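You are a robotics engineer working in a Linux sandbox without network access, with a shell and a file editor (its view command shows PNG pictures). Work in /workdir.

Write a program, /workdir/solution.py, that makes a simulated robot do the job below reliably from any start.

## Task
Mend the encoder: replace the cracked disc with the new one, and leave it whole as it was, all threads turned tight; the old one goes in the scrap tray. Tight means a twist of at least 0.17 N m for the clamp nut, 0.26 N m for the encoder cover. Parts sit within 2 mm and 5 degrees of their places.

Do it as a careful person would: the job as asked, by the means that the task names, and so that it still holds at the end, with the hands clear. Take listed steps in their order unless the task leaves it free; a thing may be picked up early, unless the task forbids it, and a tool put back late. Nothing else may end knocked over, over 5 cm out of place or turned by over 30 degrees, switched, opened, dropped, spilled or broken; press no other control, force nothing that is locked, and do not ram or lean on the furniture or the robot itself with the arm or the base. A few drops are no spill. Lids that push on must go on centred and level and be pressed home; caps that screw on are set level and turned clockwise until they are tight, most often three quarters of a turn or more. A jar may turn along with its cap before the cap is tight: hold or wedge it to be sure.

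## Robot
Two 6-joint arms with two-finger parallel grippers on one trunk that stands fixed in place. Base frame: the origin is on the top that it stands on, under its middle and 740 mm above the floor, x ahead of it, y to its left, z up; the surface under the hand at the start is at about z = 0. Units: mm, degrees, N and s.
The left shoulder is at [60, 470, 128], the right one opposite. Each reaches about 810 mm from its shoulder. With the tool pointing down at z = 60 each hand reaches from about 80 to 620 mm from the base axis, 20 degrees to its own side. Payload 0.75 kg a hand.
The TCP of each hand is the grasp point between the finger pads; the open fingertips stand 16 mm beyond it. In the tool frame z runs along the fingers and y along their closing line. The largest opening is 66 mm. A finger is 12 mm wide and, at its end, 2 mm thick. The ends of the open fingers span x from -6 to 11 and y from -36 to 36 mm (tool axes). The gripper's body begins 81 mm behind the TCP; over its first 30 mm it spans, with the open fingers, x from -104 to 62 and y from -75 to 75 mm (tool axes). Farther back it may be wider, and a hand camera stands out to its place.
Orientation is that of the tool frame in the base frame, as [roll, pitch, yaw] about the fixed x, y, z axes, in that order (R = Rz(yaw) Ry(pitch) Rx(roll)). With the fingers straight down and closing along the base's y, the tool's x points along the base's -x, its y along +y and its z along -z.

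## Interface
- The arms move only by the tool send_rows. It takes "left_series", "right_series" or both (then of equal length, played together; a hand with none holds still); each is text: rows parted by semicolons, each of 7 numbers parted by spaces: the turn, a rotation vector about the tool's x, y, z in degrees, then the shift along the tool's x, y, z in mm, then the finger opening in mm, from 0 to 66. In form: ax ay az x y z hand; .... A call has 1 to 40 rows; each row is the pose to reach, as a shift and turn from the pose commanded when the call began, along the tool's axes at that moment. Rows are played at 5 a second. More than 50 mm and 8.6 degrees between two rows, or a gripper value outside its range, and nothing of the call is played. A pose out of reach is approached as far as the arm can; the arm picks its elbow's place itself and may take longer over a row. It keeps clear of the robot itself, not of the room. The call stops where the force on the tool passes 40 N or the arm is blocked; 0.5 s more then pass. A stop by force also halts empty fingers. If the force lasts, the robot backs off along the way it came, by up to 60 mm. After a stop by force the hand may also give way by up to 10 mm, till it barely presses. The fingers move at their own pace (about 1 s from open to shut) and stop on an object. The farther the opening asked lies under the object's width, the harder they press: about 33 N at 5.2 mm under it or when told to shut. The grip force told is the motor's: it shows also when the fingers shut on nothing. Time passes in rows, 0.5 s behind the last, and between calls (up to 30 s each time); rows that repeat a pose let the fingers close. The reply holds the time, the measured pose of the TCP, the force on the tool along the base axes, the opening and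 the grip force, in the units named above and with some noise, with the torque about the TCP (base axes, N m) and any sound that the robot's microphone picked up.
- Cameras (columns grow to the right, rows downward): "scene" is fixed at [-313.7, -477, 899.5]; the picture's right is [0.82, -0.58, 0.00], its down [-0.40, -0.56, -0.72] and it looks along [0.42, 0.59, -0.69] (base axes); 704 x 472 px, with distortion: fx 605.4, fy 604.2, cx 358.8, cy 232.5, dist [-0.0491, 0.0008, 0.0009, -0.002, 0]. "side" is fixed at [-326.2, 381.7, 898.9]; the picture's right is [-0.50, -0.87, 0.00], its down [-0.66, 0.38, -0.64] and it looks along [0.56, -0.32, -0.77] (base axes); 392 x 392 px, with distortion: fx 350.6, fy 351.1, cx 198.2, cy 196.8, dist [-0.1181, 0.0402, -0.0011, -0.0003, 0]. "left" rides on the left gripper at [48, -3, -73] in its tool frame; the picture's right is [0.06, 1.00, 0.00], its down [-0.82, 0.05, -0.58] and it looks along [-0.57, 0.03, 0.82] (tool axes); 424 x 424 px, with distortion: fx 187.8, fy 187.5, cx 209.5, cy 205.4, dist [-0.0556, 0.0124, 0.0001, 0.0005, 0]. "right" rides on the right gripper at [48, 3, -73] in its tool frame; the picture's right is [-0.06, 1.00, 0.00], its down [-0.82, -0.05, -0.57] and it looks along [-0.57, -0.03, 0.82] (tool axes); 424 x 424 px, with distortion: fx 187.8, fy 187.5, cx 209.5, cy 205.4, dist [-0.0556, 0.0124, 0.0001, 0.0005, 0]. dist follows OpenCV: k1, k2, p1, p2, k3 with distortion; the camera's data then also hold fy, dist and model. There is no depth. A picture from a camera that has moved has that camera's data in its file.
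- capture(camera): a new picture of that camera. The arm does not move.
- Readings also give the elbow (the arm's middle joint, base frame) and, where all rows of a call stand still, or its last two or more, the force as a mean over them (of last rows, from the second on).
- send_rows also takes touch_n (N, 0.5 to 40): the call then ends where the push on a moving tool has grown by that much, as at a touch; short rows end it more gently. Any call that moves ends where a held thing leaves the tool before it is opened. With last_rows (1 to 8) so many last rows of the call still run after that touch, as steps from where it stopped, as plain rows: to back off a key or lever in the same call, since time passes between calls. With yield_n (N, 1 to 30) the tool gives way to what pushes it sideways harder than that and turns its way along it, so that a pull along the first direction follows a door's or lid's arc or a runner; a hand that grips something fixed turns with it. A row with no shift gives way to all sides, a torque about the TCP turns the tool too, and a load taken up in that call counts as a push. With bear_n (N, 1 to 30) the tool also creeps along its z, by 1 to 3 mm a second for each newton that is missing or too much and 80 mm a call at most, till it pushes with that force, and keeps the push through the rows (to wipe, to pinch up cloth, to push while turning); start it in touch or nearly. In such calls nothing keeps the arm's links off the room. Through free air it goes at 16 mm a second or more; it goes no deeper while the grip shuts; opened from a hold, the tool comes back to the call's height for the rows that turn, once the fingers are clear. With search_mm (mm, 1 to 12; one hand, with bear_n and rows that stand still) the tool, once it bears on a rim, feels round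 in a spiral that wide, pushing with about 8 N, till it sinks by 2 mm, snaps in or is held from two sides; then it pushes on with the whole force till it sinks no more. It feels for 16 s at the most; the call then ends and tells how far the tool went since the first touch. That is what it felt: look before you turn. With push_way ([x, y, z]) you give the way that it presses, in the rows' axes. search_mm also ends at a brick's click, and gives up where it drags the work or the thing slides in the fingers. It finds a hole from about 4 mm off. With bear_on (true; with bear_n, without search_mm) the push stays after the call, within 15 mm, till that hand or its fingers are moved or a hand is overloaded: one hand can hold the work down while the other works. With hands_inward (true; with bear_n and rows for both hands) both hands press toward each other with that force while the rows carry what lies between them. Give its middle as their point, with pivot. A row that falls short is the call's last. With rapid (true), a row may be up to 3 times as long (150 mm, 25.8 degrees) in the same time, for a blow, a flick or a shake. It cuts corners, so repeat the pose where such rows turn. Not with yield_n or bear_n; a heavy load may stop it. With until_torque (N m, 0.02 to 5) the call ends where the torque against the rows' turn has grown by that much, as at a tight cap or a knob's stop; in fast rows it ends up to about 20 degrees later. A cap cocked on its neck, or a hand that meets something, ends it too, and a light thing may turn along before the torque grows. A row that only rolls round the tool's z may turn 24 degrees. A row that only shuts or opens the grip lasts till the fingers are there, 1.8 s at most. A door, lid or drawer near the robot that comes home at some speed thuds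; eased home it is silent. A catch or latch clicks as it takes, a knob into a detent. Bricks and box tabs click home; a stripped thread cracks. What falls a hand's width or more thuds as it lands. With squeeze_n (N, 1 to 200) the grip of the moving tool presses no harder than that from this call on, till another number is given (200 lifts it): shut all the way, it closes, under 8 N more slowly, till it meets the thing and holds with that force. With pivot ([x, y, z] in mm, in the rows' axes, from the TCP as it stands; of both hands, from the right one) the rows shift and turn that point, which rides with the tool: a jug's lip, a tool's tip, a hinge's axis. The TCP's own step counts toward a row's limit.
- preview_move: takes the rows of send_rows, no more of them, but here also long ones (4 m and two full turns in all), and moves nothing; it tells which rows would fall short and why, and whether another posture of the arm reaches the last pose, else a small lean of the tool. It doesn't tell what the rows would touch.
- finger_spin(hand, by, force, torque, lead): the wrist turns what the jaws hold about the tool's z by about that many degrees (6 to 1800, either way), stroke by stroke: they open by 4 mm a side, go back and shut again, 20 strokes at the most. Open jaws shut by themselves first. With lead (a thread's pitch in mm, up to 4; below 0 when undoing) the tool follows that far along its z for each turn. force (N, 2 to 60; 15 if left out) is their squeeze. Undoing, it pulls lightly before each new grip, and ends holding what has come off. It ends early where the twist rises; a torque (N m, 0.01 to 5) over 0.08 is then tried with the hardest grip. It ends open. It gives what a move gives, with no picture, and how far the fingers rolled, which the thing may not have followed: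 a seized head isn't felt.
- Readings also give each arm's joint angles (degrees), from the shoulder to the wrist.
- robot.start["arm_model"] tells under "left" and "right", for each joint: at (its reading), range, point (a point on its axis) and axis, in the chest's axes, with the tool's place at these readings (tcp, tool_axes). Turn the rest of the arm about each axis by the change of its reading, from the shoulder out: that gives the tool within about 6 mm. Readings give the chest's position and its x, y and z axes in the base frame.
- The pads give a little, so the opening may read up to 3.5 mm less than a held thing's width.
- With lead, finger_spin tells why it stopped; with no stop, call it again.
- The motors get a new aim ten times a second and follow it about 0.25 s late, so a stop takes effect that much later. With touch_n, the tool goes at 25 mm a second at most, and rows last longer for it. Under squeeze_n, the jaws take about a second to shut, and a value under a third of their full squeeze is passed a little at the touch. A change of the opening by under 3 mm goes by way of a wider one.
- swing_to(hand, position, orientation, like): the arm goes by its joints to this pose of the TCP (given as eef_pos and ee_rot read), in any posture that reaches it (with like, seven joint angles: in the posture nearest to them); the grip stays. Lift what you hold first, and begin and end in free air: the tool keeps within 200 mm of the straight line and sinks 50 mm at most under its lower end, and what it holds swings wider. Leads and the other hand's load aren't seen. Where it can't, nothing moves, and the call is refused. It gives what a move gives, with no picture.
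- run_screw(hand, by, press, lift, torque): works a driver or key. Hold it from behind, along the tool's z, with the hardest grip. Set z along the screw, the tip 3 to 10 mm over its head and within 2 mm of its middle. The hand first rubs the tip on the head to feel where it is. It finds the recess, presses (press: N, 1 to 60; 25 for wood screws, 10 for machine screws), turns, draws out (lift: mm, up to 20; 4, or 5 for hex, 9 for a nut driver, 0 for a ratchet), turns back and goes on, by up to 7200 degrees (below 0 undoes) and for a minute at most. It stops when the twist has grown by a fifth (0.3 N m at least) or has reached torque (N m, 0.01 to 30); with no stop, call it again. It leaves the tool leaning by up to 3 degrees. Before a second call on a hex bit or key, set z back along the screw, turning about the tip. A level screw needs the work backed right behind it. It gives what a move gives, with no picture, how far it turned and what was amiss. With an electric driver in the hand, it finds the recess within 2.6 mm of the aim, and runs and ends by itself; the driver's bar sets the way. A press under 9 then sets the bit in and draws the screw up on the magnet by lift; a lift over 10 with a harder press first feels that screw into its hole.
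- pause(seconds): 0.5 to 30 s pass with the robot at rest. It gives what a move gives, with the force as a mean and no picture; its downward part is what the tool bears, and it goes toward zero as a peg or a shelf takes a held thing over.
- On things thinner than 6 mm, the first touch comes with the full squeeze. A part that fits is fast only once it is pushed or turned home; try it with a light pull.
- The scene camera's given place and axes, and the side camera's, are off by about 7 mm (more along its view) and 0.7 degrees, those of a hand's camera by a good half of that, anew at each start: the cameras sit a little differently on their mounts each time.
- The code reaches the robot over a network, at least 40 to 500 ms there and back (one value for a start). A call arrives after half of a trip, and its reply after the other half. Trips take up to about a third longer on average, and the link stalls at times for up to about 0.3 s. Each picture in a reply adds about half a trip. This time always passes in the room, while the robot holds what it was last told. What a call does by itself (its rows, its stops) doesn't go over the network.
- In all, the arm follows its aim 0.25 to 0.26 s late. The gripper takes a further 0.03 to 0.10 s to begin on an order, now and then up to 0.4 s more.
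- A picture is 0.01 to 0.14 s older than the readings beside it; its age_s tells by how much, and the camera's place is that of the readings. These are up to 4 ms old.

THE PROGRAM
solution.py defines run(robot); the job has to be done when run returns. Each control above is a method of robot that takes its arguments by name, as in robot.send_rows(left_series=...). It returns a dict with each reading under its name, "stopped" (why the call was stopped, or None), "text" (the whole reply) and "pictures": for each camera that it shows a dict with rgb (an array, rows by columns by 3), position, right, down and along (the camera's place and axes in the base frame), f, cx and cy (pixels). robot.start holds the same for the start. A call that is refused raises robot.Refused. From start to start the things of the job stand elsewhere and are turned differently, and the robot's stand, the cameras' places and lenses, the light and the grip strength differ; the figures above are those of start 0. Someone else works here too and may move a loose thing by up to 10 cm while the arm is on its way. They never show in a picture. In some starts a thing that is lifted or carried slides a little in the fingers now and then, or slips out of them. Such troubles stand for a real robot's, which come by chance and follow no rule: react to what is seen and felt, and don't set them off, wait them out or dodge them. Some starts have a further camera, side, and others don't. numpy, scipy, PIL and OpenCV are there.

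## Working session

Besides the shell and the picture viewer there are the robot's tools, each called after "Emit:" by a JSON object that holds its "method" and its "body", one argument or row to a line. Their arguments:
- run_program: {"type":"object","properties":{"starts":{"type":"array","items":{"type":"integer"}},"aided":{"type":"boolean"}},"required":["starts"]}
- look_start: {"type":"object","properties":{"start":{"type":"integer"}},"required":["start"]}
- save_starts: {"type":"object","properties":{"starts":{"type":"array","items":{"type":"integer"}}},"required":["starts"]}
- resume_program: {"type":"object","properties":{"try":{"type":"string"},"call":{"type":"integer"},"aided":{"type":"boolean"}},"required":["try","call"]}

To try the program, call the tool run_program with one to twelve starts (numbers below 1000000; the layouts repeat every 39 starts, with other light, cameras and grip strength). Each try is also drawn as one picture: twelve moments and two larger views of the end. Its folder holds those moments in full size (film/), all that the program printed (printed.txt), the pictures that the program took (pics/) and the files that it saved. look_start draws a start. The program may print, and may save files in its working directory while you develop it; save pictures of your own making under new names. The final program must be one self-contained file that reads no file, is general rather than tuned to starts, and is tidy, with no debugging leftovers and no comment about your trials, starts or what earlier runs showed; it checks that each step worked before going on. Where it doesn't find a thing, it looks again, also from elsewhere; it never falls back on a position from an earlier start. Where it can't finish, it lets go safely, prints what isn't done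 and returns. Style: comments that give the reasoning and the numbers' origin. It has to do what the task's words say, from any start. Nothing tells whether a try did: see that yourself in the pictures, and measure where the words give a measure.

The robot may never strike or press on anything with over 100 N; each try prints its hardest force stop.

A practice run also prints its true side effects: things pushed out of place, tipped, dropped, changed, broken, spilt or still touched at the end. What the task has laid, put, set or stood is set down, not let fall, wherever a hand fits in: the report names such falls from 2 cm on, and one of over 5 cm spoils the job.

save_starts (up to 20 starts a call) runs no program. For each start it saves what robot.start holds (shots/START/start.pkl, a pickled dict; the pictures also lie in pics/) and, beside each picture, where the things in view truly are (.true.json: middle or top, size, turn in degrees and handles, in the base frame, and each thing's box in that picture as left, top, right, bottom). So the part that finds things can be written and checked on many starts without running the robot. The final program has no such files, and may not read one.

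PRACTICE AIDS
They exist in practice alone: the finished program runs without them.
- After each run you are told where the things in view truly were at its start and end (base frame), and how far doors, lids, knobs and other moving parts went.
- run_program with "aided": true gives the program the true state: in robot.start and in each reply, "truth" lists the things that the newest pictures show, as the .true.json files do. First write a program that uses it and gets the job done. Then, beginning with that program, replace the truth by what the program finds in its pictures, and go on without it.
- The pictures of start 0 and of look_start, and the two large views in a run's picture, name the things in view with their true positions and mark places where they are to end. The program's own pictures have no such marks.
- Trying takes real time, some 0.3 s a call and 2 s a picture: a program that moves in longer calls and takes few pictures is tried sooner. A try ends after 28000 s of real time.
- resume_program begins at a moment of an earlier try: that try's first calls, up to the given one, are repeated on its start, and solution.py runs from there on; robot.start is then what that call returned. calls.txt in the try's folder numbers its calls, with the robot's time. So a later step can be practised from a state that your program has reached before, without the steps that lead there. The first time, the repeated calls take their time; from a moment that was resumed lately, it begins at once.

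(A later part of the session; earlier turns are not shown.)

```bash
                        -1) * self.focal + self.centre

    def pixel_size(self, frame):
        return norm(frame[:3, 3] - self.pose[:3, 3]) / self.focal[0]

    def mask_fingers(self, tool, opening):
        """Blank out a wedge from each fingertip to the picture's border."""
        for corners in finger_corners(opening):
            wedge = self.project(apply(tool, corners))
            wedge[0] += 20 * (wedge[0] - wedge[1])
            wedge[4] += 20 * (wedge[4] - wedge[3])
            wedge = [np.round(wedge).astype(np.int32)]
            cv2.fillPoly(self.open, wedge, 0)
            cv2.polylines(self.open, wedge, True, 0, 6)


def sample(image, pixels):
    flat = np.ascontiguousarray(pixels, np.float32).reshape(len(pixels), -1, 2)
    values = cv2.remap(image, flat, None, cv2.INTER_LINEAR, borderMode=cv2.BORDER_REPLICATE)
    return values.reshape(pixels.shape[:-1] + image.shape[2:])


def sample_layers(view, edges, pixels):
    """Each edge point's own layer at its pixels (points x ... x 2)."""
    values = np.zeros(pixels.shape[:-1])
    for number, layer in enumerate(view.layers):
        own = edges[:, 9] == number
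        if own.any():
            values[own] = sample(layer, pixels[own])
    return values


def signed(fall, edges):
    return np.where(edges[:, 10:] == 0, abs(fall), fall * edges[:, 10:])


def seen_edges(view, shape, frame, covered_by, gap):
    """The outline in sight, `gap` pixels apart, with its pixels and normals."""
    eye = view.pose[:3, 3]
    edges = shape.outline(apply(inv(frame), eye), gap * view.pixel_size(frame))
    for other, at in covered_by:
        edges = edges[~other.hides(apply(inv(at) @ frame, edges[:, :3]), apply(inv(at), eye), 1.5)]
    pixels, along, outward = (view.project(apply(frame, edges[:, :3] + nudge))
                              for nudge in (0, 0.1 * edges[:, 3:6], 0.1 * edges[:, 6:9]))
    normals = unit(along - pixels)[:, ::-1] * (1, -1)
    normals[((outward - pixels) * normals).sum(1) < 0] *= -1
    return edges, pixels, normals


def scan(view, shape, frame, span, axes, covered_by):
    """Shift the shape over a grid of +-span along axes, to where most edges show."""
    edges, _, normals = seen_edges(view, shape, frame, covered_by, 5)
    if len(edges) < 8:
        return frame
    # Steps of 1.3 pixels cannot jump an edge; a shift along z shows less.
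    steps = 1.3 * view.pixel_size(frame) * np.array([1, 1, 2.5])
    lines = [step * np.arange(-(far // step), far // step + 1) for far, step in zip(span, steps)]
    shifts = np.stack(np.meshgrid(*lines), -1).reshape(-1, 3) @ axes.T
    pixels = view.project(apply(frame, edges[:, :3])[:, None] + shifts)
    across = 1.5 * normals[:, None]
    fall = np.maximum(signed(sample_layers(view, edges, pixels - across)
                             - sample_layers(view, edges, pixels + across), edges), 0)
    # Each point's say levels off, so a few hard edges don't outvote the rest.
    score = (fall / (fall + 25) * sample(view.open, pixels)).sum(0)
    return shift(*shifts[score.argmax()]) @ frame


def nearest_edges(view, edges, pixels, normals, reach):
    """How far along its normal each point finds an edge, and how strong a one."""
    offsets = np.arange(-reach - 1.5, reach + 1.6, 0.5)
    # Averaging along the edge blurs the disc's slits into one dark band.
    beside = np.array([-1.5, -0.5, 0.5, 1.5])[:, None] * (normals[:, ::-1] * (1, -1))[:, None]
    lines = pixels[:, None] + offsets[:, None] * normals[:, None]
    profile = sample_layers(view, edges, lines[:, :, None] + beside[:, None]).mean(2)
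    fall = signed(profile[:, :-4] - profile[:, 4:], edges)
    before, here, after, offsets = fall[:, :-2], fall[:, 1:-1], fall[:, 2:], offsets[3:-3]
    strength = np.where((here >= before) & (here > after), np.maximum(here, 0), 0)
    best = np.arange(len(edges)), (strength ** 0.5 * (1 - 0.4 * (offsets / reach) ** 2)).argmax(1)
    # The top of the parabola through three samples gives fractions of a pixel.
    fine = 0.25 * (before - after) / np.minimum(before - 2 * here + after, -1e-6)
    return offsets[best[1]] + np.clip(fine[best], -0.25, 0.25), strength[best]


def refine(view, shape, frame, expected, doubt, axes, covered_by):
    """Pull the outline onto the picture's edges, held to the expected pose.

    Returns the pose, and the share of the outline that then lies on an edge.
    """
    hold = np.array(doubt, float) ** -2
    for reach in 4, 3, 2, 2, 1.5:
        edges, pixels, normals = seen_edges(view, shape, frame, covered_by, 2.4)
        shown = sample(view.open, pixels) > 0.5 if len(edges) else np.zeros(0, bool)
        if shown.sum() < 20:
            return frame, 0.0
        edges, pixels, normals = edges[shown], pixels[shown], normals[shown]
        offsets, strength = nearest_edges(view, edges, pixels, normals, reach)
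        found = pixels + offsets[:, None] * normals
        for step in range(4):
            points = apply(frame, edges[:, :3])
            pixels = view.project(points)
            miss = ((found - pixels) * normals).sum(1)
            by_shift = np.stack([((view.project(points + 0.1 * axis) - pixels) * normals).sum(1)
                                 for axis in axes.T], 1) / 0.1
            by_turn = np.radians(np.cross((points - frame[:3, 3]) @ axes, by_shift))
            slope = np.c_[by_shift, by_turn]
            # Faint edges may be grain, and far ones some other thing's.
            tolerance = max(0.4, 0.3 * reach * 0.8 ** step)
            weight = 2 * np.clip((strength - 5) / 25, 0, 1) / (1 + (miss / tolerance) ** 2) ** 2
            astray = np.r_[(expected[:3, 3] - frame[:3, 3]) @ axes,
                           rotvec(expected[:3, :3] @ frame[:3, :3].T) @ axes]
            change = np.linalg.solve(slope.T @ (slope * weight[:, None]) + np.diag(hold),
                                     slope.T @ (weight * miss) + hold * astray)
            frame = pose(frame[:3, 3] + axes @ change[:3],
                         rotation(axes @ change[3:]) @ frame[:3, :3])
    return frame, float(np.mean((abs(miss) < 0.8) & (strength > 8)))


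def locate(view, shape, guesses, span, doubt, axes=np.eye(3), covered_by=()):
    """The best fit from any of the guesses, the first being the expected pose.

    `span` is how far to search and `doubt` how unsure that pose is (three
    shifts, three turns), both along `axes`. Returns the pose and its match.
    """
    return max((refine(view, shape, scan(view, shape, guess, span, axes, covered_by),
                       guesses[0], doubt, axes, covered_by) for guess in guesses),
               key=lambda fit: fit[1])


def looks_warm(view, part, frame):
    """Whether the part's top is coloured; a highlight may bleach some of it."""
    radius, z = (17, 3) if part.shape is DISC_SHAPE else (0.35 * part.width, part.height)
    ring = [apply(frame @ turn(z=angle), (radius, 0, z)) for angle in range(0, 360, 10)]
    pixels = view.project(np.array(ring))
    light, warm = (sample(layer, pixels) for layer in view.layers)
    return np.percentile(warm / (light + 10), 85) > 0.42


EOF
cat > 4_table.py <<'EOF'
# ----------------------------------------------------- the table from above

CELL = 2.0  # of a map that covers the left arm's reach
GRID = np.stack(np.meshgrid(np.arange(-120, 500, CELL), np.arange(-260, 540, CELL)), -1)
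LEAFLET_WIDTH = 420  # an A3 sheet, which leans back by half its height


def from_above(view, image, height):
    """The image laid onto the map at this height, and where that is seen."""
    pixels = view.project(np.dstack([GRID, np.full(GRID.shape[:2], height)]))
    return sample(image, pixels), sample(view.open, pixels) > 0.99


def edge_field(view, layer, height):
    """On the map, the way in which a layer rises; about 1 long at any edge."""
    flat, seen = from_above(view, view.layers[layer], height)
    slope = np.dstack([cv2.Sobel(flat, -1, 1, 0), cv2.Sobel(flat, -1, 0, 1)]) / 8
    return slope * seen[..., None] / (norm(slope, axis=2, keepdims=True) + 6), seen


def offsets_within(radius):
    """The offsets (mm) of the cells of a filter that reaches this far."""
    line = CELL * np.arange(-(radius // CELL), radius // CELL + 1)
    return np.stack(np.meshgrid(line, line), -1)


def correlate(image, kernel):
    return cv2.filter2D(np.float32(image), -1, np.float32(kernel), borderType=cv2.BORDER_CONSTANT)


def peaks(score, count):
    """The best places on a map, 30 mm or more apart, as (score, place)."""
    score, found = score.copy(), []
    for _ in range(count):
        best = np.unravel_index(score.argmax(), score.shape)
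        found.append((score[best], GRID[best]))
        score[norm(GRID - GRID[best], axis=2) < 30] = -np.inf
    return found


def ring_votes(view, shape, table):
    """For each cell, how well the shape's rings show if it stands there."""
    votes = 0
    for radius, z, layer, sign in shape.rings:
        if sign:
            field, _ = edge_field(view, layer, table + z)
            offsets = offsets_within(radius + 4)
            ring = np.exp(-((norm(offsets, axis=2) - radius) / CELL) ** 2)
            kernel = -sign * unit(offsets) * (ring / ring.sum())[..., None]
            votes += sum(correlate(field[..., k], kernel[..., k]) for k in (0, 1))
    return votes / len(shape.rings)


def find_leaflet(views, table):
    """The middle of the leaflet's foot, x away from the robot; None if unseen.

    Its foot is the one long edge on the table with white on the far side.
    """
    fields, seen = zip(*(edge_field(view, LIGHT, table) for view in views))
    field = sum(fields) / np.maximum(sum(seen), 1)[..., None]
    offsets, lines = offsets_within(LEAFLET_WIDTH / 2), []
    for angle in np.arange(-40, 41, 1.5):
        axes = rotation((0, 0, angle))[:2, :2]
        line = np.exp(-(offsets @ axes[:, 0] / 4) ** 2)
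        score, place = peaks(correlate(field @ axes[:, 0], line / line.sum())
                             * (GRID[..., 0] > 100), 1)[0]
        lines.append((score, shift(*place, table) @ turn(z=angle)))
    score, foot = max(lines, key=lambda line: line[0])
    return foot if score > 0.12 else None


def find_colour(views, test, height, radius):
    """The middle of the round patch that passes a colour test, or None."""
    total = count = 0
    for view in views:
        rgb, seen = from_above(view, view.rgb, height)
        total, count = total + seen * np.where(test(*rgb.transpose(2, 0, 1)), 1, -1), count + seen
    # The colour counts for within the radius and against around it, so that the
    # rim decides when the middle is hidden. Hidden cells have no say.
    distance = norm(offsets_within(1.6 * radius), axis=2) / radius
    inner = np.clip(4 * (1 - distance), 0, 1)
    outer = np.clip(4 * (distance - 1), 0, 1) * (distance < 1.6)
    vote = total / np.maximum(count, 1)
    filled = correlate(np.maximum(vote, 0), inner / inner.sum())
    score, place = peaks(np.where(filled > 0.15, correlate(vote, inner - 0.5 * outer), -np.inf), 1)[0]
    return place if np.isfinite(score) else None


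def is_red(r, g, b):
    """The tray. The orange of the cover and of its pictures has more green than blue."""
    return (r > 1.7 * g + 10) & (g - b < 0.15 * (r - b))


def is_blue(r, g, b):
    return b > 1.35 * r + 15


def bare_table(views, table):
    """The cells that some view shows as plain grey, with no edge on them."""
    bare = np.zeros(GRID.shape[:2], bool)
    for view in views:
        rgb, seen = from_above(view, cv2.GaussianBlur(view.rgb, (0, 0), 1), table)
        light = rgb.mean(2) + 1
        slope = np.hypot(cv2.Sobel(light, -1, 1, 0), cv2.Sobel(light, -1, 0, 1)) / 8
        plain = seen & (slope < 0.025 * light)
        tint = rgb / light[..., None]
        # The light colours the grey: take it from the palest plain cells.
        paleness = norm(tint - 1, axis=2)
        grey = plain & (paleness <= np.percentile(paleness[plain], 30))
        bare |= (plain & (norm(tint - np.median(tint[grey], 0), axis=2) < 0.1)
                 & (light > 0.55 * np.median(light[grey])))
    return bare


EOF
cat > 5_arm.py <<'EOF'
# --------------------------------------------------------------------- arm

JOINTS = [0, 1, 3, 4, 5, 6]  # the third of the seven readings is no joint
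# Friction lets each joint rest this far behind its command, as measured with
# small moves to and fro: up to 4 mm at the tool, each way.
PLAY = np.array([0.3, 0.52, 0.48, 0.12, 0.17, 0.3])
TRAVEL_HEIGHT = 170  # the held cover's foot passes 18 mm over the nut
TRAVEL_REACH = 500   # farther out, the tool can't point down at that height
FLIP = turn(x=180)   # from a part's axes to those of a tool that points down on it


class Arm:
    """The left arm, moved to true poses in spite of friction and wrong readings."""

    def __init__(self, robot):
        self.robot = robot
        start, model = robot.start, robot.start["arm_model"]["left"]
        chest = pose(start["chest position"], np.array(start["chest axes"]).T)
        self.pivots = apply(chest, model["point"])[JOINTS]
        self.axes = unit(np.array(model["axis"])[JOINTS] @ chest[:3, :3].T)
        self.limits = np.array(model["range"])[JOINTS]
        self.base = self.pivots[0, :2]
        self.first_joints = np.array(model["at"])[JOINTS]
        self.first_pose = read_pose(start, "left")
        self.joints = self.first_joints.copy()  # as read
        self.offsets = np.zeros(6)              # true less read
        self.slack = np.zeros(6)                # commanded less read
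        self.told_mount = inv(self.first_pose) @ View(start["pictures"]["left"]).pose
        self.mount = self.told_mount            # the camera in tool axes
        self.opening = 66.0                     # as commanded
        self.width = start["left_gripper_width"]
        self.holding = None

    def forward(self, joints):
        """The tool's pose, and its change (mm, degrees) per degree of each joint."""
        chain, axes, pivots = np.eye(4), [], []
        for axis, pivot, turned in zip(self.axes, self.pivots,
                                       rotation(self.axes * (joints - self.first_joints)[:, None])):
            axes.append(chain[:3, :3] @ axis)
            pivots.append(apply(chain, pivot))
            chain = chain @ pose(pivot - turned @ pivot, turned)
        tool = chain @ self.first_pose
        return tool, np.c_[np.radians(np.cross(axes, tool[:3, 3] - pivots)), axes].T

    def inverse(self, goal, joints):
        """Newton's steps from these joints to the goal; None if it isn't reached."""
        for _ in range(40):
            tool, slope = self.forward(joints)
            miss = np.r_[goal[:3, 3] - tool[:3, 3], rotvec(goal[:3, :3] @ tool[:3, :3].T)]
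            if abs(miss).max() < 0.01:
                return joints
            step = np.linalg.lstsq(slope, miss, rcond=1e-4)[0]
            joints = joints + step / max(1, abs(step).max() / 20)
        return None

    def solve(self, goal):
        """The readings at which the tool truly is at the goal, or None."""
        bearing = heading(goal[:2, 3] - self.base)
        roll = (heading(goal[:2, 0]) - bearing) % 360 - 180
        # Start from the usual posture: elbow up, tool down.
        joints = self.inverse(goal, np.array([-bearing, 0, 100, 0, 80, roll]))
        if joints is None:
            return None
        joints = joints - self.offsets
        inside = (joints > self.limits[:, 0] + 2) & (joints < self.limits[:, 1] - 2)
        return joints if inside.all() else None

    @property
    def tool(self):
        return self.forward(self.joints + self.offsets)[0]

    @property
    def roll_now(self):
        return self.joints[5] + self.offsets[5]

    def facing(self, frame, roll):
        """The upright frame, spun so that a tool over it has its wrist at `roll`."""
        return untwisted(frame, turn(z=heading(frame[:2, 3] - self.base) + 180 + roll))

    def note(self, reading, asked=0.0):
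        """Take in a pose reading; what was asked for and not done is slack."""
        joints = self.inverse(reading, self.joints + asked)
        if joints is None:
            raise Trouble("the arm's reading fits no posture")
        self.slack = np.clip(self.slack + asked - (joints - self.joints), -PLAY, PLAY)
        self.joints = joints

    def send(self, series, asked=0.0, **stops):
        reply = self.robot.send_rows(left_series=series, **stops)
        self.note(read_pose(reply, "left"), asked)
        self.width = reply["left_gripper_width"]
        # The pads give by up to 3.5 mm; anything less is no longer the part.
        if self.holding and self.width < self.holding.width - 5:
            part, self.holding = self.holding, None
            raise Slipped(f"the {part.name} slipped out of the fingers")
        return reply

    def path(self, start, end, shares):
        """Joints along a way that arcs round the arm's base, at these shares of it."""
        ends = [self.forward(joints + self.offsets)[0][:3, 3] for joints in (start, end)]
        polar = np.array([(norm(p[:2] - self.base), heading(p[:2] - self.base), p[2]) for p in ends])
        path = []
        for share in shares:
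            rough = start + share * (end - start) + self.offsets
            radius, bearing, z = polar[0] + share * (polar[1] - polar[0])
            place = apply(shift(*self.base) @ turn(z=bearing), (radius, 0, z))
            exact = self.inverse(pose(place, self.forward(rough)[0][:3, :3]), rough)
            path.append((rough if exact is None else exact) - self.offsets)
        return path

    def go(self, goal, pace=30, **stops):
        """One move, of up to `pace` mm a row. Returns why it stopped, if it did."""
        end = self.solve(goal)
        if end is None:
            raise Trouble("the arm can't reach there")
        between = inv(self.tool) @ goal
        # Easing in and out makes the fastest row 1.5 times the mean one.
        count = min(38, 1 + int(1.5 * max(norm(between[:3, 3]) / pace,
                                          abs(end - self.joints)[[0, 3, 4, 5]].sum() / 7)))
        shares = np.arange(1, count + 1) / count
        if not stops:
            shares = shares ** 2 * (3 - 2 * shares)
        # Each joint's command leads by its play, on the side it moves to. The
        # lead builds up over the first tenth of a degree, so noise doesn't flip it.
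        start = self.joints + self.slack
        last, slack, commands = self.joints, self.slack, []
        for joints in self.path(self.joints, end, shares):
            last, slack = joints, np.clip(slack + 8 * (joints - last), -PLAY, PLAY)
            commands.append(joints + slack)
        back = inv(self.forward(start)[0])
        steps = [back @ self.forward(command)[0] for command in commands]
        # Two rows of rest let the arm catch up before the reading.
        return self.send(as_series(steps + 2 * steps[-1:], self.opening),
                         commands[-1] - start, **stops)["stopped"]

    def move(self, goal, within=np.inf):
        """A move through free air, made again until it ends within so many mm."""
        for _ in range(5):
            stopped = self.go(goal)
            if stopped:
                raise Trouble(f"the arm met something: {stopped}")
            miss = inv(goal) @ self.tool
            if norm(miss[:2, 3]) < within and abs(miss[2, 3]) < 2 * within and tilt(miss) < within:
                break

    def overhead(self, tool):
        out = tool[:2, 3] - self.base
        place = self.base + out * min(1, TRAVEL_REACH / norm(out))
        return pose((*place, max(tool[2, 3], TRAVEL_HEIGHT)), tool[:3, :3])

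    def travel(self, goal, within=np.inf):
        """Go up, across and down; a short way needs no detour."""
        end = self.solve(goal)
        if end is None:
            raise Trouble("the arm can't reach there")
        if norm(goal[:2, 3] - self.tool[:2, 3]) > 25 or abs(end[5] - self.joints[5]) > 25:
            if self.tool[2, 3] < TRAVEL_HEIGHT - 5:
                self.move(self.overhead(self.tool))
            if abs(end[5] - self.joints[5]) > 60:
                self.roll(end[5] - self.joints[5])
            self.move(self.overhead(goal))
        self.move(goal, within)

    def reaches(self, above, goal):
        """Whether the arm gets from overhead to both poses, clear of the robot itself."""
        stations = [self.solve(tool) for tool in
                    (self.overhead(self.tool), self.overhead(above), above, goal)]
        if any(joints is None for joints in stations):
            return False
        path = stations[:1] + self.path(*stations[:2], (0.25, 0.5, 0.75, 1)) + stations[2:]
        back = inv(self.forward(self.joints + self.slack)[0])
        series = as_series([back @ self.forward(joints)[0] for joints in path], self.opening)
        try:
            return "fall short" not in self.robot.preview_move(left_series=series)["text"]
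        except self.robot.Refused:
            return False

    def roll(self, angle, rise=0.0, pace=20, **stops):
        """Turn the wrist alone; above 0 is anticlockwise as seen from above."""
        count = int(np.ceil(abs(angle) / pace))
        series = ";".join(f"0 0 {-angle * k / count:.3f} 0 0 {-rise * k / count:.3f} {self.opening}"
                          for k in range(1, count + 1))
        asked = np.linalg.lstsq(self.forward(self.joints)[1], [0, 0, rise, 0, 0, 0], rcond=1e-4)[0]
        return self.send(series, asked + (0, 0, 0, 0, 0, angle), **stops)

    def open(self, opening):
        self.holding, self.opening = None, opening
        self.send(as_series(2 * [np.eye(4)], opening))

    def close_on(self, part):
        """Shut with the full grip; True if what is held is as wide as the part."""
        self.opening = 0.0
        for _ in range(2):  # the gripper now and then starts late
            self.send(as_series(3 * [np.eye(4)], 0))
            if self.width < part.width + 1.5:
                break
        self.holding = part if -4 < self.width - part.width < 2.5 else None
        return self.holding is not None

    def look(self):
        """A picture of the hand camera, with the joints at which it was taken."""
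        view = View(self.robot.capture(camera="left")["pictures"]["left"])
        self.note(view.pose @ inv(self.told_mount))
        view.joints = self.joints
        view.pose = self.tool @ self.mount
        view.mask_fingers(self.tool, self.width)
        return view

    def find_mount(self):
        """Find how the camera sits on the hand, from the fingers in its pictures.

        It is told to about 4 mm and 0.4 degrees. With wide and with narrow
        jaws, the fingers stand against different backgrounds.
        """
        fits = []
        for opening in 40, 66:
            self.open(opening)
            view = View(self.robot.capture(camera="left")["pictures"]["left"])
            view.pose = self.told_mount
            fits.append(locate(view, finger_shape(self.width), [np.eye(4)], (10, 9, 12),
                               (5, 5, 5, 0.4, 0.4, 0.4)))
        good = [tool for tool, match in fits if match > 0.75]
        if good:
            mean = pose(np.mean([tool[:3, 3] for tool in good], 0),
                        rotation(np.mean([rotvec(tool[:3, :3]) for tool in good], 0)))
            self.mount = inv(mean) @ self.told_mount
        return bool(good)

    def calibrate(self, sightings):
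        """Fit the joints' offsets to views of the encoder; returns its pose.

        A sighting is the joints as read and the encoder's pose in the camera.
        The encoder stands level, on the table, and the same for every view.
        """
        def stand(values):
            return shift(*values[6:9]) @ turn(z=values[9])

        def misses(values):
            result = []
            for joints, seen in sightings:
                camera = self.forward(joints + values[:6])[0] @ self.mount
                miss = inv(stand(values)) @ camera @ seen
                # A fit is good to about 1/300 of its distance and 0.3 degrees.
                result += [apply(miss, (0, 0, 60)) - (0, 0, 60), rotvec(miss[:3, :3])]
                result[-2:] = result[-2] * 300 / norm(seen[:3, 3]), result[-1] / 0.3
            # The tool is read 2 to 6 degrees wrong, mostly at the light wrist joints.
            return np.concatenate(result + [values[:6] / (1, 1, 1, 2, 2, 4), values[8:9] / 3])

        joints, seen = sightings[-1]
        first = self.forward(joints + self.offsets)[0] @ self.mount @ seen
        values = least_squares(misses, np.r_[self.offsets, first[:3, 3], heading(first[:, 0])],
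                               loss="soft_l1").x
        self.offsets = values[:6]
        return stand(values)


def park_right_arm(robot):
    """Move the right hand to its own side, if it hangs over the left one's work."""
    tool = read_pose(robot.start, "right")
    x, y, z = tool[:3, 3]
    if y < -250:
        return
    height = max(z, 330)  # the fingertips pass 50 mm over the leaflets
    places = np.r_[np.linspace((x, y, z), (x, y, height), 5)[1:],
                   np.linspace((x, y, height), (300, -400, height), 20)[1:]]
    robot.send_rows(right_series=as_series([inv(tool) @ pose(place, tool[:3, :3])
                                            for place in places],
                                           robot.start["right_gripper_width"]))


EOF
cd /workdir && cat > dev/t1.py <<'EOF'
import sys,types,pickle,glob,time,numpy as np,cv2
src=''.join(open(f).read() for f in sorted(glob.glob('/workdir/src/[1-5]_*.py')))
S=types.ModuleType('S'); sys.modules['S']=S; exec(compile(src,'src','exec'),S.__dict__)
from S import *
import dbg
np.set_printoptions(precision=2,suppress=True,linewidth=200)
class R: pass
ims=[]
for st in (1,4,6,9,12,17):
    L=pickle.load(open(f'/workdir/runs/016_start{st}/log.pkl','rb')); r=R(); r.start=L[0][1]; arm=Arm(r)
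    pics=[x['pictures']['left'] for w,x in L[1:] if 'left' in x.get('pictures',{})]
    t=time.time()
    v=View(pics[0]); v.pose=arm.told_mount
    tool,m=locate(v,finger_shape(66),[np.eye(4)],(10,9,12),(5,5,5,.4,.4,.4)); arm.mount=inv(tool)@arm.told_mount
    print(st,'mount',m,tool[:3,3],rotvec(tool[:3,:3]),round(time.time()-t,2))
    views=[];sight=[]
    for p in pics:
        v=View(p); arm.note(v.pose@inv(arm.told_mount)); v.joints=arm.joints; v.pose=arm.tool@arm.mount; v.mask_fingers(arm.tool,66); views.append(v)
        t=time.time(); pk=peaks(ring_votes(v,CLOSED_ENCODER,0),2)
        E,m=locate(v,CLOSED_ENCODER,[shift(*pk[0][1])@turn(z=a) for a in range(-36,54,18)],(10,10,20),(30,30,30,5,5,30))
        print('  enc',[(round(float(a),2),b) for a,b in pk],round(m,2),E[:3,3],rotvec(E[:3,:3]),round(time.time()-t,2))
        if m>0.65: sight.append((v.joints,inv(v.pose)@E))
    W=arm.calibrate(sight); print('  offsets',arm.offsets,W[:3,3],rotvec(W[:3,:3]))
    for v in views: v.pose=arm.forward(v.joints+arm.offsets)[0]@arm.mount
    z=W[2,3]; t=time.time()
    F=find_leaflet(views,z); print('  leaflet',F[:3,3],heading(F[:,0]),round(time.time()-t,2))
    print('  tray',find_colour(views,is_red,z+14,62),'carrier',find_colour(views,is_blue,z+6,38))
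    for v in views: print('  disc',[(round(float(a),2),b) for a,b in peaks(ring_votes(v,DISC_SHAPE,z),3)])
    b=bare_table(views,z); ims.append(np.dstack([b*255]*3).astype(np.uint8)[::-1])
dbg.sheet(ims,6)
EOF
cd dev && python t1.py
```

```text
1 mount 0.992 [-2.45  1.55  1.56] [ 0.23 -0.31  0.19] 0.19
  enc [(0.25, array([184., 136.])), (0.15, array([348., 102.]))] 0.89 [184.44 131.9   -2.8 ] [-1.14 -0.3   3.08] 0.27
  enc [(0.43, array([174., 144.])), (0.16, array([192., -30.]))] 0.71 [177.07 142.    -4.66] [-1.08 -1.37  2.99] 0.27
  enc [(0.4, array([176., 134.])), (0.16, array([414., 240.]))] 0.77 [175.57 132.52  -2.58] [-0.75  0.17  3.07] 0.28
  enc [(0.38, array([168., 134.])), (0.16, array([212., -62.]))] 0.78 [167.92 136.18  -4.89] [ 0.88 -0.19  2.78] 0.26
  offsets [-0.    0.31 -0.38 -0.35  0.74 -2.98] [174.35 140.37  -3.87] [0.   0.   0.11]
  leaflet [348.   246.    -3.87] -8.5 0.55
  tray [216. -90.] carrier [144. 340.]
  disc [(0.17, array([224.,  50.])), (0.15, array([360., 228.])), (0.14, array([452.,  80.]))]
  disc [(0.15, array([220., 168.])), (0.14, array([384., 270.])), (0.14, array([146.,  98.]))]
  disc [(0.29, array([222.,  54.])), (0.17, array([218., 112.])), (0.16, array([358., 234.]))]
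  disc [(0.28, array([222.,  58.])), (0.17, array([480., 134.])), (0.16, array([202., 104.]))]
4 mount 1.0 [-2.18 -3.63  0.19] [ 0.13 -0.09  0.3 ] 0.1
  enc [(0.27, array([164., 132.])), (0.13, array([402.,   4.]))] 0.86 [161.59 128.99   3.51] [-2.03  2.12  1.23] 0.24
  enc [(0.4, array([158., 150.])), (0.14, array([178., -26.]))] 0.77 [158.77 147.16  -4.49] [-0.59  1.74  1.4 ] 0.24
  enc [(0.36, array([160., 136.])), (0.17, array([ 316., -118.]))] 0.8 [158.41 134.51   3.63] [-1.38  2.76  1.16] 0.25
  enc [(0.31, array([166., 138.])), (0.17, array([404.,  14.]))] 0.73 [164.04 138.18   1.99] [-0.24  1.88  0.1 ] 0.25
  offsets [-0.    0.81 -0.97 -2.71  0.22 -0.86] [180.72 142.43   0.5 ] [0. 0. 1.]
  leaflet [346.   28.    0.5] -11.5 0.48
  tray [226. -90.] carrier [146. 344.]
  disc [(0.29, array([190., 420.])), (0.14, array([408., 198.])), (0.13, array([360.,  22.]))]
  disc [(0.15, array([152., 100.])), (0.14, array([414., 204.])), (0.14, array([226., 172.]))]
  disc [(0.18, array([224., 114.])), (0.15, array([160., 184.])), (0.15, array([356.,  24.]))]
  disc [(0.16, array([224., 122.])), (0.15, array([360.,  24.])), (0.14, array([ 322., -148.]))]
6 mount 0.9855072463768116 [ 6.35 -0.06 -3.55] [ 0.32 -0.4  -0.08] 0.11
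  enc [(0.3, array([170., 158.])), (0.13, array([292., -20.]))] 0.82 [169.26 153.48  -9.89] [1.1  1.44 0.17] 0.25
  enc [(0.4, array([182., 162.])), (0.18, array([198., -14.]))] 0.78 [184.76 161.22  -5.67] [ 2.24 -0.84 -0.  ] 0.25
  enc [(0.41, array([174., 158.])), (0.19, array([226., -26.]))] 0.83 [172.18 158.06  -1.98] [ 2.09  1.4  -0.06] 0.26
  enc [(0.2, array([180., 160.])), (0.16, array([348., -22.]))] 0.77 [179.2  163.38   2.75] [ 3.4   0.71 -0.12] 0.24
  offsets [ 0.    0.12 -0.14 -0.11 -2.43  0.23] [184.63 139.47  -2.95] [0.   0.   0.25]
  leaflet [318.    90.    -2.95] -5.5 0.51
  tray [226. -92.] carrier [232. 398.]
  disc [(0.33, array([200., 372.])), (0.16, array([332.,  74.])), (0.15, array([ 454., -228.]))]
  disc [(0.15, array([362., 270.])), (0.15, array([158.,  96.])), (0.14, array([230., 170.]))]
  disc [(0.16, array([228., 110.])), (0.16, array([142., 166.])), (0.15, array([352., 270.]))]
  disc [(0.15, array([330.,  88.])), (0.15, array([312., -86.])), (0.14, array([320.,   4.]))]
9 mount 0.9761904761904762 [1.03 1.53 1.75] [ 0.12 -0.39  0.31] 0.13
  enc [(0.29, array([174., 152.])), (0.13, array([382., 256.]))] 0.83 [173.82 146.83  -7.89] [0.68 0.55 0.7 ] 0.25
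  enc [(0.42, array([180., 154.])), (0.19, array([198., -24.]))] 0.74 [182.67 152.77  -5.03] [ 0.81 -1.33  0.54] 0.25
  enc [(0.36, array([174., 150.])), (0.17, array([320., 120.]))] 0.81 [173.93 150.04  -2.75] [1.09 0.91 0.56] 0.26
  enc [(0.26, array([176., 150.])), (0.16, array([346., 124.]))] 0.72 [176.2  153.97   0.72] [2.64 0.21 0.53] 0.24
  offsets [-0.    0.32 -0.35  0.06 -1.22 -0.44] [180.01 139.41  -3.31] [0.   0.   0.12]
  leaflet [332.   254.    -3.31] -13.000000000000002 0.53
  tray [222. -90.] carrier [ 74. 346.]
  disc [(0.16, array([344., 238.])), (0.14, array([370., 286.])), (0.14, array([302.,  70.]))]
  disc [(0.15, array([224., 170.])), (0.15, array([152.,  96.])), (0.14, array([372., 284.]))]
  disc [(0.15, array([140., 168.])), (0.15, array([382., 354.])), (0.15, array([192., 182.]))]
  disc [(0.15, array([224., 122.])), (0.14, array([440.,  94.])), (0.13, array([320., 168.]))]
12 mount 0.9172932330827067 [ 2.59  3.56 -2.72] [ 0.05 -0.43 -0.06] 0.17
  enc [(0.24, array([188., 140.])), (0.16, array([356., -64.]))] 0.81 [189.14 137.09  -1.8 ] [-0.4  -0.89  2.85] 0.25
  enc [(0.37, array([180., 140.])), (0.17, array([218., -40.]))] 0.74 [182.37 139.26   2.46] [-1.54 -1.69  2.83] 0.26
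  enc [(0.36, array([180., 136.])), (0.17, array([352., -66.]))] 0.8 [180.48 134.99  -1.08] [-0.46 -0.54  2.81] 0.27
  enc [(0.34, array([170., 134.])), (0.16, array([372., -52.]))] 0.75 [169.9  135.97  -1.65] [ 0.5  -0.64  3.  ] 0.26
  offsets [-0.    0.18  0.03  0.62  0.53 -2.95] [171.6  139.25  -1.65] [ 0.    0.   -0.28]
  leaflet [326.    78.    -1.65] -5.5 0.54
  tray [212. -94.] carrier [250. 324.]
  disc [(0.33, array([208., 324.])), (0.14, array([ 468., -252.])), (0.14, array([338.,  64.]))]
  disc [(0.23, array([212., 326.])), (0.15, array([374., 252.])), (0.15, array([216., 168.]))]
  disc [(0.17, array([214., 110.])), (0.16, array([154., 182.])), (0.15, array([336.,  68.]))]
  disc [(0.16, array([130., 118.])), (0.15, array([214., 120.])), (0.15, array([ 318., -102.]))]
17 mount 0.9701492537313433 [ 3.69 -1.1  -1.93] [ 0.17 -0.08 -0.18] 0.16
  enc [(0.31, array([ 76., 134.])), (0.15, array([286.,  96.]))] 0.73 [ 75.2  133.21   1.41] [-0.59  1.39  2.99] 0.25
  enc [(0.43, array([ 74., 148.])), (0.17, array([118., -30.]))] 0.81 [ 73.22 146.66  -0.32] [0.35 1.   2.79] 0.27
  enc [(0.38, array([ 70., 136.])), (0.16, array([326., 248.]))] 0.78 [ 68.3  134.96   3.71] [0.09 1.8  2.82] 0.26
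  enc [(0.17, array([306., 114.])), (0.15, array([118., -52.]))] 0.26 [305.59 111.25   7.65] [-2.71 -2.4   0.1 ] 0.26
  offsets [-0.    0.39 -0.33 -1.22 -0.67 -2.49] [ 80.38 139.12  -0.42] [0.   0.   0.65]
  leaflet [270.   244.    -0.42] -1.0 0.51
  tray [124. -92.] carrier [-28. 268.]
  disc [(0.32, array([ 56., 278.])), (0.15, array([314., 166.])), (0.15, array([292., 420.]))]
  disc [(0.31, array([ 56., 278.])), (0.16, array([ 34., 112.])), (0.15, array([292., 256.]))]
  disc [(0.15, array([298., 306.])), (0.15, array([ 48., 180.])), (0.14, array([482.,  40.]))]
  disc [(0.15, array([400., 132.])), (0.14, array([276.,  64.])), (0.14, array([362.,  70.]))]
```

View /tmp/m.png

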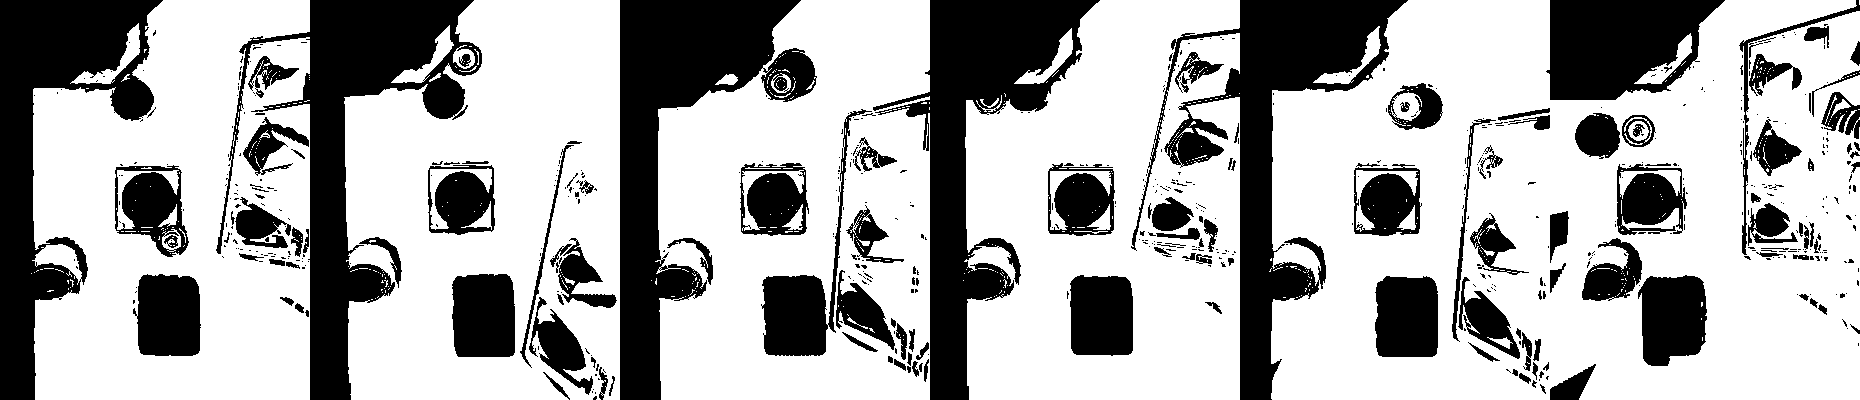

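```bash
cd /workdir && ls && ls src dev && cat src/1_geometry.py src/2_shapes.py
```

```text
dev
pics
runs
shots
solution.py
src
start0
dev:
an1.py
an2.py
an3.py
an4.py
ba.py
base0.py
crop.py
dbg.py
e1.py
e10.py
e11.py
e12.py
e2.py
e3.py
e4.py
e5.py
e6.py
e7.py
e8.py
e9.py
g1.py
g2.py
g3.py
g4.py
g5.py
g6.py
g7.py
g8.py
kin.py
mont.py
pr.sh
t1.py
vis.py

src:
1_geometry.py
2_shapes.py
3_vision.py
4_table.py
5_arm.py
"""Replace the cracked code disc of the angle encoder, with the left arm.

The cover and the clamp nut are unscrewed and set aside, the old disc goes into
the scrap tray, the new one onto the shaft, and nut and cover are screwed tight.

The arm's readings are millimetres and degrees off, and the bores forgive about
2 mm. So each step is steered by the hand camera: outlines of known size are
fitted to the edges in its pictures, which gives the pose of the encoder, of a
part on the table, and of a part between the fingers.

Lengths are in mm, angles in degrees, poses are 4 x 4 matrices in the base
frame. A part's own frame has its origin in the middle of its foot, z up.
"""
from dataclasses import dataclass

import cv2
import numpy as np
from numpy.linalg import inv, norm
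from scipy.optimize import least_squares
from scipy.spatial.transform import Rotation


class Trouble(Exception):
    """A step did not come out as it should."""


class Slipped(Trouble):
    """The held part has left the fingers."""


# ---------------------------------------------------------------- geometry

def pose(place=(0, 0, 0), axes=np.eye(3)):
    result = np.eye(4)
    result[:3, :3], result[:3, 3] = axes, place
    return result


def rotation(vector):
    return Rotation.from_rotvec(vector, degrees=True).as_matrix()


def rotvec(axes):
    return Rotation.from_matrix(axes).as_rotvec(degrees=True)


def shift(x=0.0, y=0.0, z=0.0):
    return pose((x, y, z))


def turn(x=0.0, y=0.0, z=0.0):
    return pose(axes=rotation((x, y, z)))


def apply(frame, points):
    return np.asarray(points, float) @ frame[:3, :3].T + frame[:3, 3]


def unit(vectors):
    return vectors / np.maximum(norm(vectors, axis=-1, keepdims=True), 1e-9)


def heading(vector):
    return np.degrees(np.arctan2(vector[1], vector[0]))


def tilt(frame):
    """The angle between a frame's z and that of the frame it is given in."""
    return np.degrees(np.arccos(np.clip(frame[2, 2], -1, 1)))


def untwisted(frame, like):
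    """A round part's frame, spun about its own z to lie closest to `like`."""
    between = frame[:3, :3].T @ like[:3, :3]
    return frame @ turn(z=heading([between[0, 0] + between[1, 1],
                                   between[1, 0] - between[0, 1]]))


def read_pose(reply, hand):
    axes = Rotation.from_euler("xyz", reply[hand + "_ee_rot"], degrees=True)
    return pose(reply[hand + "_eef_pos"], axes.as_matrix())


def as_series(steps, opening):
    """Poses relative to the start of a call, as the text that the arm takes."""
    return ";".join(" ".join(f"{value:.3f}" for value in
                             (*rotvec(step[:3, :3]), *step[:3, 3], opening))
                    for step in steps)


# ------------------------------------------------------------------ shapes

# An edge is looked for in one of two layers of a picture: its brightness, or
# red less blue, in which the orange cover and the brass nut stand out.
LIGHT, WARM = 0, 1


@dataclass(frozen=True)
class Shape:
    """A thing's edges, and the cylinders of it that hide what lies behind.

    Each edge ends with its layer and a sign: +1 where the layer is higher on
    the inner side, -1 where it is lower, 0 where that depends on the light.
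    """
    solids: tuple = ()  # radius, foot, top
    rings: tuple = ()   # radius, height, ...
    walls: tuple = ()   # radius, foot, top, ...: a cylinder's two sides as seen
    lines: tuple = ()   # one end, other end, outward direction, ...

    def carrying(self, other, height):
        """This shape with a round one standing on its axis."""
        return Shape(
            self.solids + tuple((r, a + height, b + height) for r, a, b in other.solids),
            self.rings + tuple((r, z + height, *rest) for r, z, *rest in other.rings),
            self.walls + tuple((r, a + height, b + height, *rest)
                               for r, a, b, *rest in other.walls),
            self.lines)

    def hides(self, points, eye, margin):
        """Which lines of sight pass through the solids, grown by `margin`."""
        sight = eye - points
        rise = np.where(abs(sight[:, 2]) < 1e-6, 1e-6, sight[:, 2])
        nearest = -(points[:, :2] * sight[:, :2]).sum(1) / ((sight[:, :2] ** 2).sum(1) + 1e-9)
        hidden = np.zeros(len(points), bool)
        for radius, foot, top in self.solids:
            ends = (np.array([[foot - margin], [top + margin]]) - points[:, 2]) / rise
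            first, last = np.clip(np.sort(ends, 0), 0, 1)
            at = points + np.clip(nearest, first, last)[:, None] * sight
            hidden |= (last > first) & (norm(at[:, :2], axis=1) < radius + margin)
        return hidden

    def outline(self, eye, gap):
        """Points `gap` apart on the edges that `eye` sees.

        Columns: place (3), along the edge (3), outward (3), layer, sign.
        """
        rows = []

        def add(points, along, outward, *kind):
            rows.append(np.hstack([points] + [np.broadcast_to(v, (len(points), np.shape(v)[-1]))
                                              for v in (along, outward, kind)]))

        def add_line(a, b, outward, *kind):
            a, b = np.array(a, float), np.array(b, float)
            seen_length = norm(np.cross(b - a, unit(eye - a)))
            add(np.linspace(a, b, int(seen_length / gap) + 3)[1:-1], unit(b - a), outward, *kind)

        for radius, z, *kind in self.rings:
            angles = np.linspace(0, 2 * np.pi, max(16, int(2 * np.pi * radius / gap)), False)
            outward = np.c_[np.cos(angles), np.sin(angles), 0 * angles]
            add(radius * outward + (0, 0, z), np.cross((0, 0, 1), outward), outward, *kind)
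        for radius, foot, top, *kind in self.walls:
            if norm(eye[:2]) > 1.1 * radius:
                spread = np.degrees(np.arccos(radius / norm(eye[:2])))
                for angle in heading(eye) - spread, heading(eye) + spread:
                    outward = rotation((0, 0, angle))[:, 0]
                    add_line(radius * outward + (0, 0, foot), radius * outward + (0, 0, top),
                             outward, *kind)
        for line in self.lines:
            add_line(*line)
        edges = np.vstack(rows)
        return edges[~self.hides(edges[:, :3], eye, -0.2)]


# The sizes below are measured on the things themselves, from pictures taken
# all round them; the cover's 79 mm and the disc's 60 mm set the scale.
PLATE = 62.2  # half the side of the encoder's base plate
HOUSING = Shape(  # plate, black body with its lip, bright flange
    solids=((48.9, 5.7, 44.7), (49.9, 40, 44.7), (42.8, 44.7, 53.5)),
    rings=((48.9, 5.7, LIGHT, -1), (49.9, 44.7, LIGHT, -1),
           (42.8, 44.7, LIGHT, 1), (42.8, 53.5, LIGHT, 1)),
    walls=((48.9, 5.7, 40, LIGHT, -1),),
    lines=tuple((*apply(turn(z=side), [(PLATE, -PLATE, 5.7), (PLATE, PLATE, 5.7), (1, 0, 0)]),
                 LIGHT, 1) for side in (0, 90, 180, 270)))
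INSIDES = Shape(solids=((35, 53.5, 62), (30, 62, 71), (12.5, 71, 111)))  # thread, disc, nut
COVER_SHAPE = Shape(  # skirt and knob
    solids=((39.5, 0, 25.8), (23.7, 25.8, 56)),
    rings=((39.5, 0.3, WARM, 1), (39.5, 25.8, WARM, 1), (23.7, 56, WARM, 1)),
    walls=((39.5, 0, 25.8, WARM, 1), (23.7, 25.8, 56, WARM, 1)))
NUT_SHAPE = Shape(  # knurled head on a narrower collar, and the bore
    solids=((9, 0, 9.3), (12.2, 9.3, 19)),
    rings=((12.2, 19, WARM, 1), (12.2, 9.3, WARM, 1), (4.6, 19, LIGHT, -1)),
    walls=((12.2, 9.3, 19, WARM, 1),))
DISC_SHAPE = Shape(  # rim, both ends of the dark slits, hub and bore
    solids=((30, 0, 3), (10.5, 3, 16)),
    rings=((30, 3, LIGHT, 1), (28.8, 3, LIGHT, -1), (22.4, 3, LIGHT, 1),
           (10.5, 16, LIGHT, 0), (4.5, 16, LIGHT, -1)))

# A finger's outline as its camera sees it, in tool axes, with y counted from
# the pad: up the front ridge, the two corners of the tip, up the back edge.
FINGER = np.array([(12.65, 12.0, -8.1), (8.0, 2.0, 15.6), (8.0, 0.1, 15.6),
                   (-1.7, 0.0, 15.1), (-18.2, 4.5, -28.9)])
TIP = 15.5  # how far the tips stand beyond the TCP
PAD_MIDDLE = 3.0  # the tips' middle lies this far off the roll axis, along x


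def finger_corners(opening):
    return [(FINGER + (0, opening / 2, 0)) * (1, side, 1) for side in (1, -1)]


def finger_shape(opening):
    lines = []
    for corners in finger_corners(opening):
        inward = (0, -np.sign(corners[0, 1]), 0)
        lines += [(corners[0], corners[1], (1, 0, 0), LIGHT, -1),
                  (corners[2], corners[3], inward, LIGHT, -1),
                  (corners[3], corners[4], inward, LIGHT, -1)]
    return Shape(lines=tuple(lines))


@dataclass(frozen=True)
class Part:
    name: str
    shape: Shape
    width: float        # across the place where it is gripped
    grip: float         # the TCP's height over its foot when it is gripped
    seat: float         # its foot's height over the table when it is home
    entry: float        # its foot's height where it first meets shaft or thread
    loose: float        # its foot's height when it has slid on as far as it goes
    pitch: float = 0.0
    tight: float = 0.0  # N m, from the task
    warm: bool = True   # orange, brass or brown, as against white

    @property
    def radius(self):
        return max(radius for radius, _, _ in self.shape.solids)

    @property
    def height(self):
        return max(top for _, _, top in self.shape.solids)

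    @property
    def opening(self):
        """Leaves 8 mm of air a side, and keeps the tips within a disc's rim."""
        return min(self.width + 16, 66)


# The grips leave the tips 7 mm over the cover's shoulder, 3 mm over the nut's
# foot and 3 mm over a disc's face, so that they drag on nothing.
COVER = Part("cover", COVER_SHAPE, 47.4, 48.5, 54, 62, 58.7, pitch=1.5, tight=0.26)
NUT = Part("clamp nut", NUT_SHAPE, 24.4, 18.5, 84, 98, 91.7, pitch=1.25, tight=0.17)
OLD_DISC = Part("old disc", DISC_SHAPE, 21, 21.5, 68, 98, 68)
NEW_DISC = Part("new disc", DISC_SHAPE, 21, 21.5, 68, 98, 68, warm=False)
CLOSED_ENCODER = HOUSING.carrying(COVER_SHAPE, COVER.seat)
```

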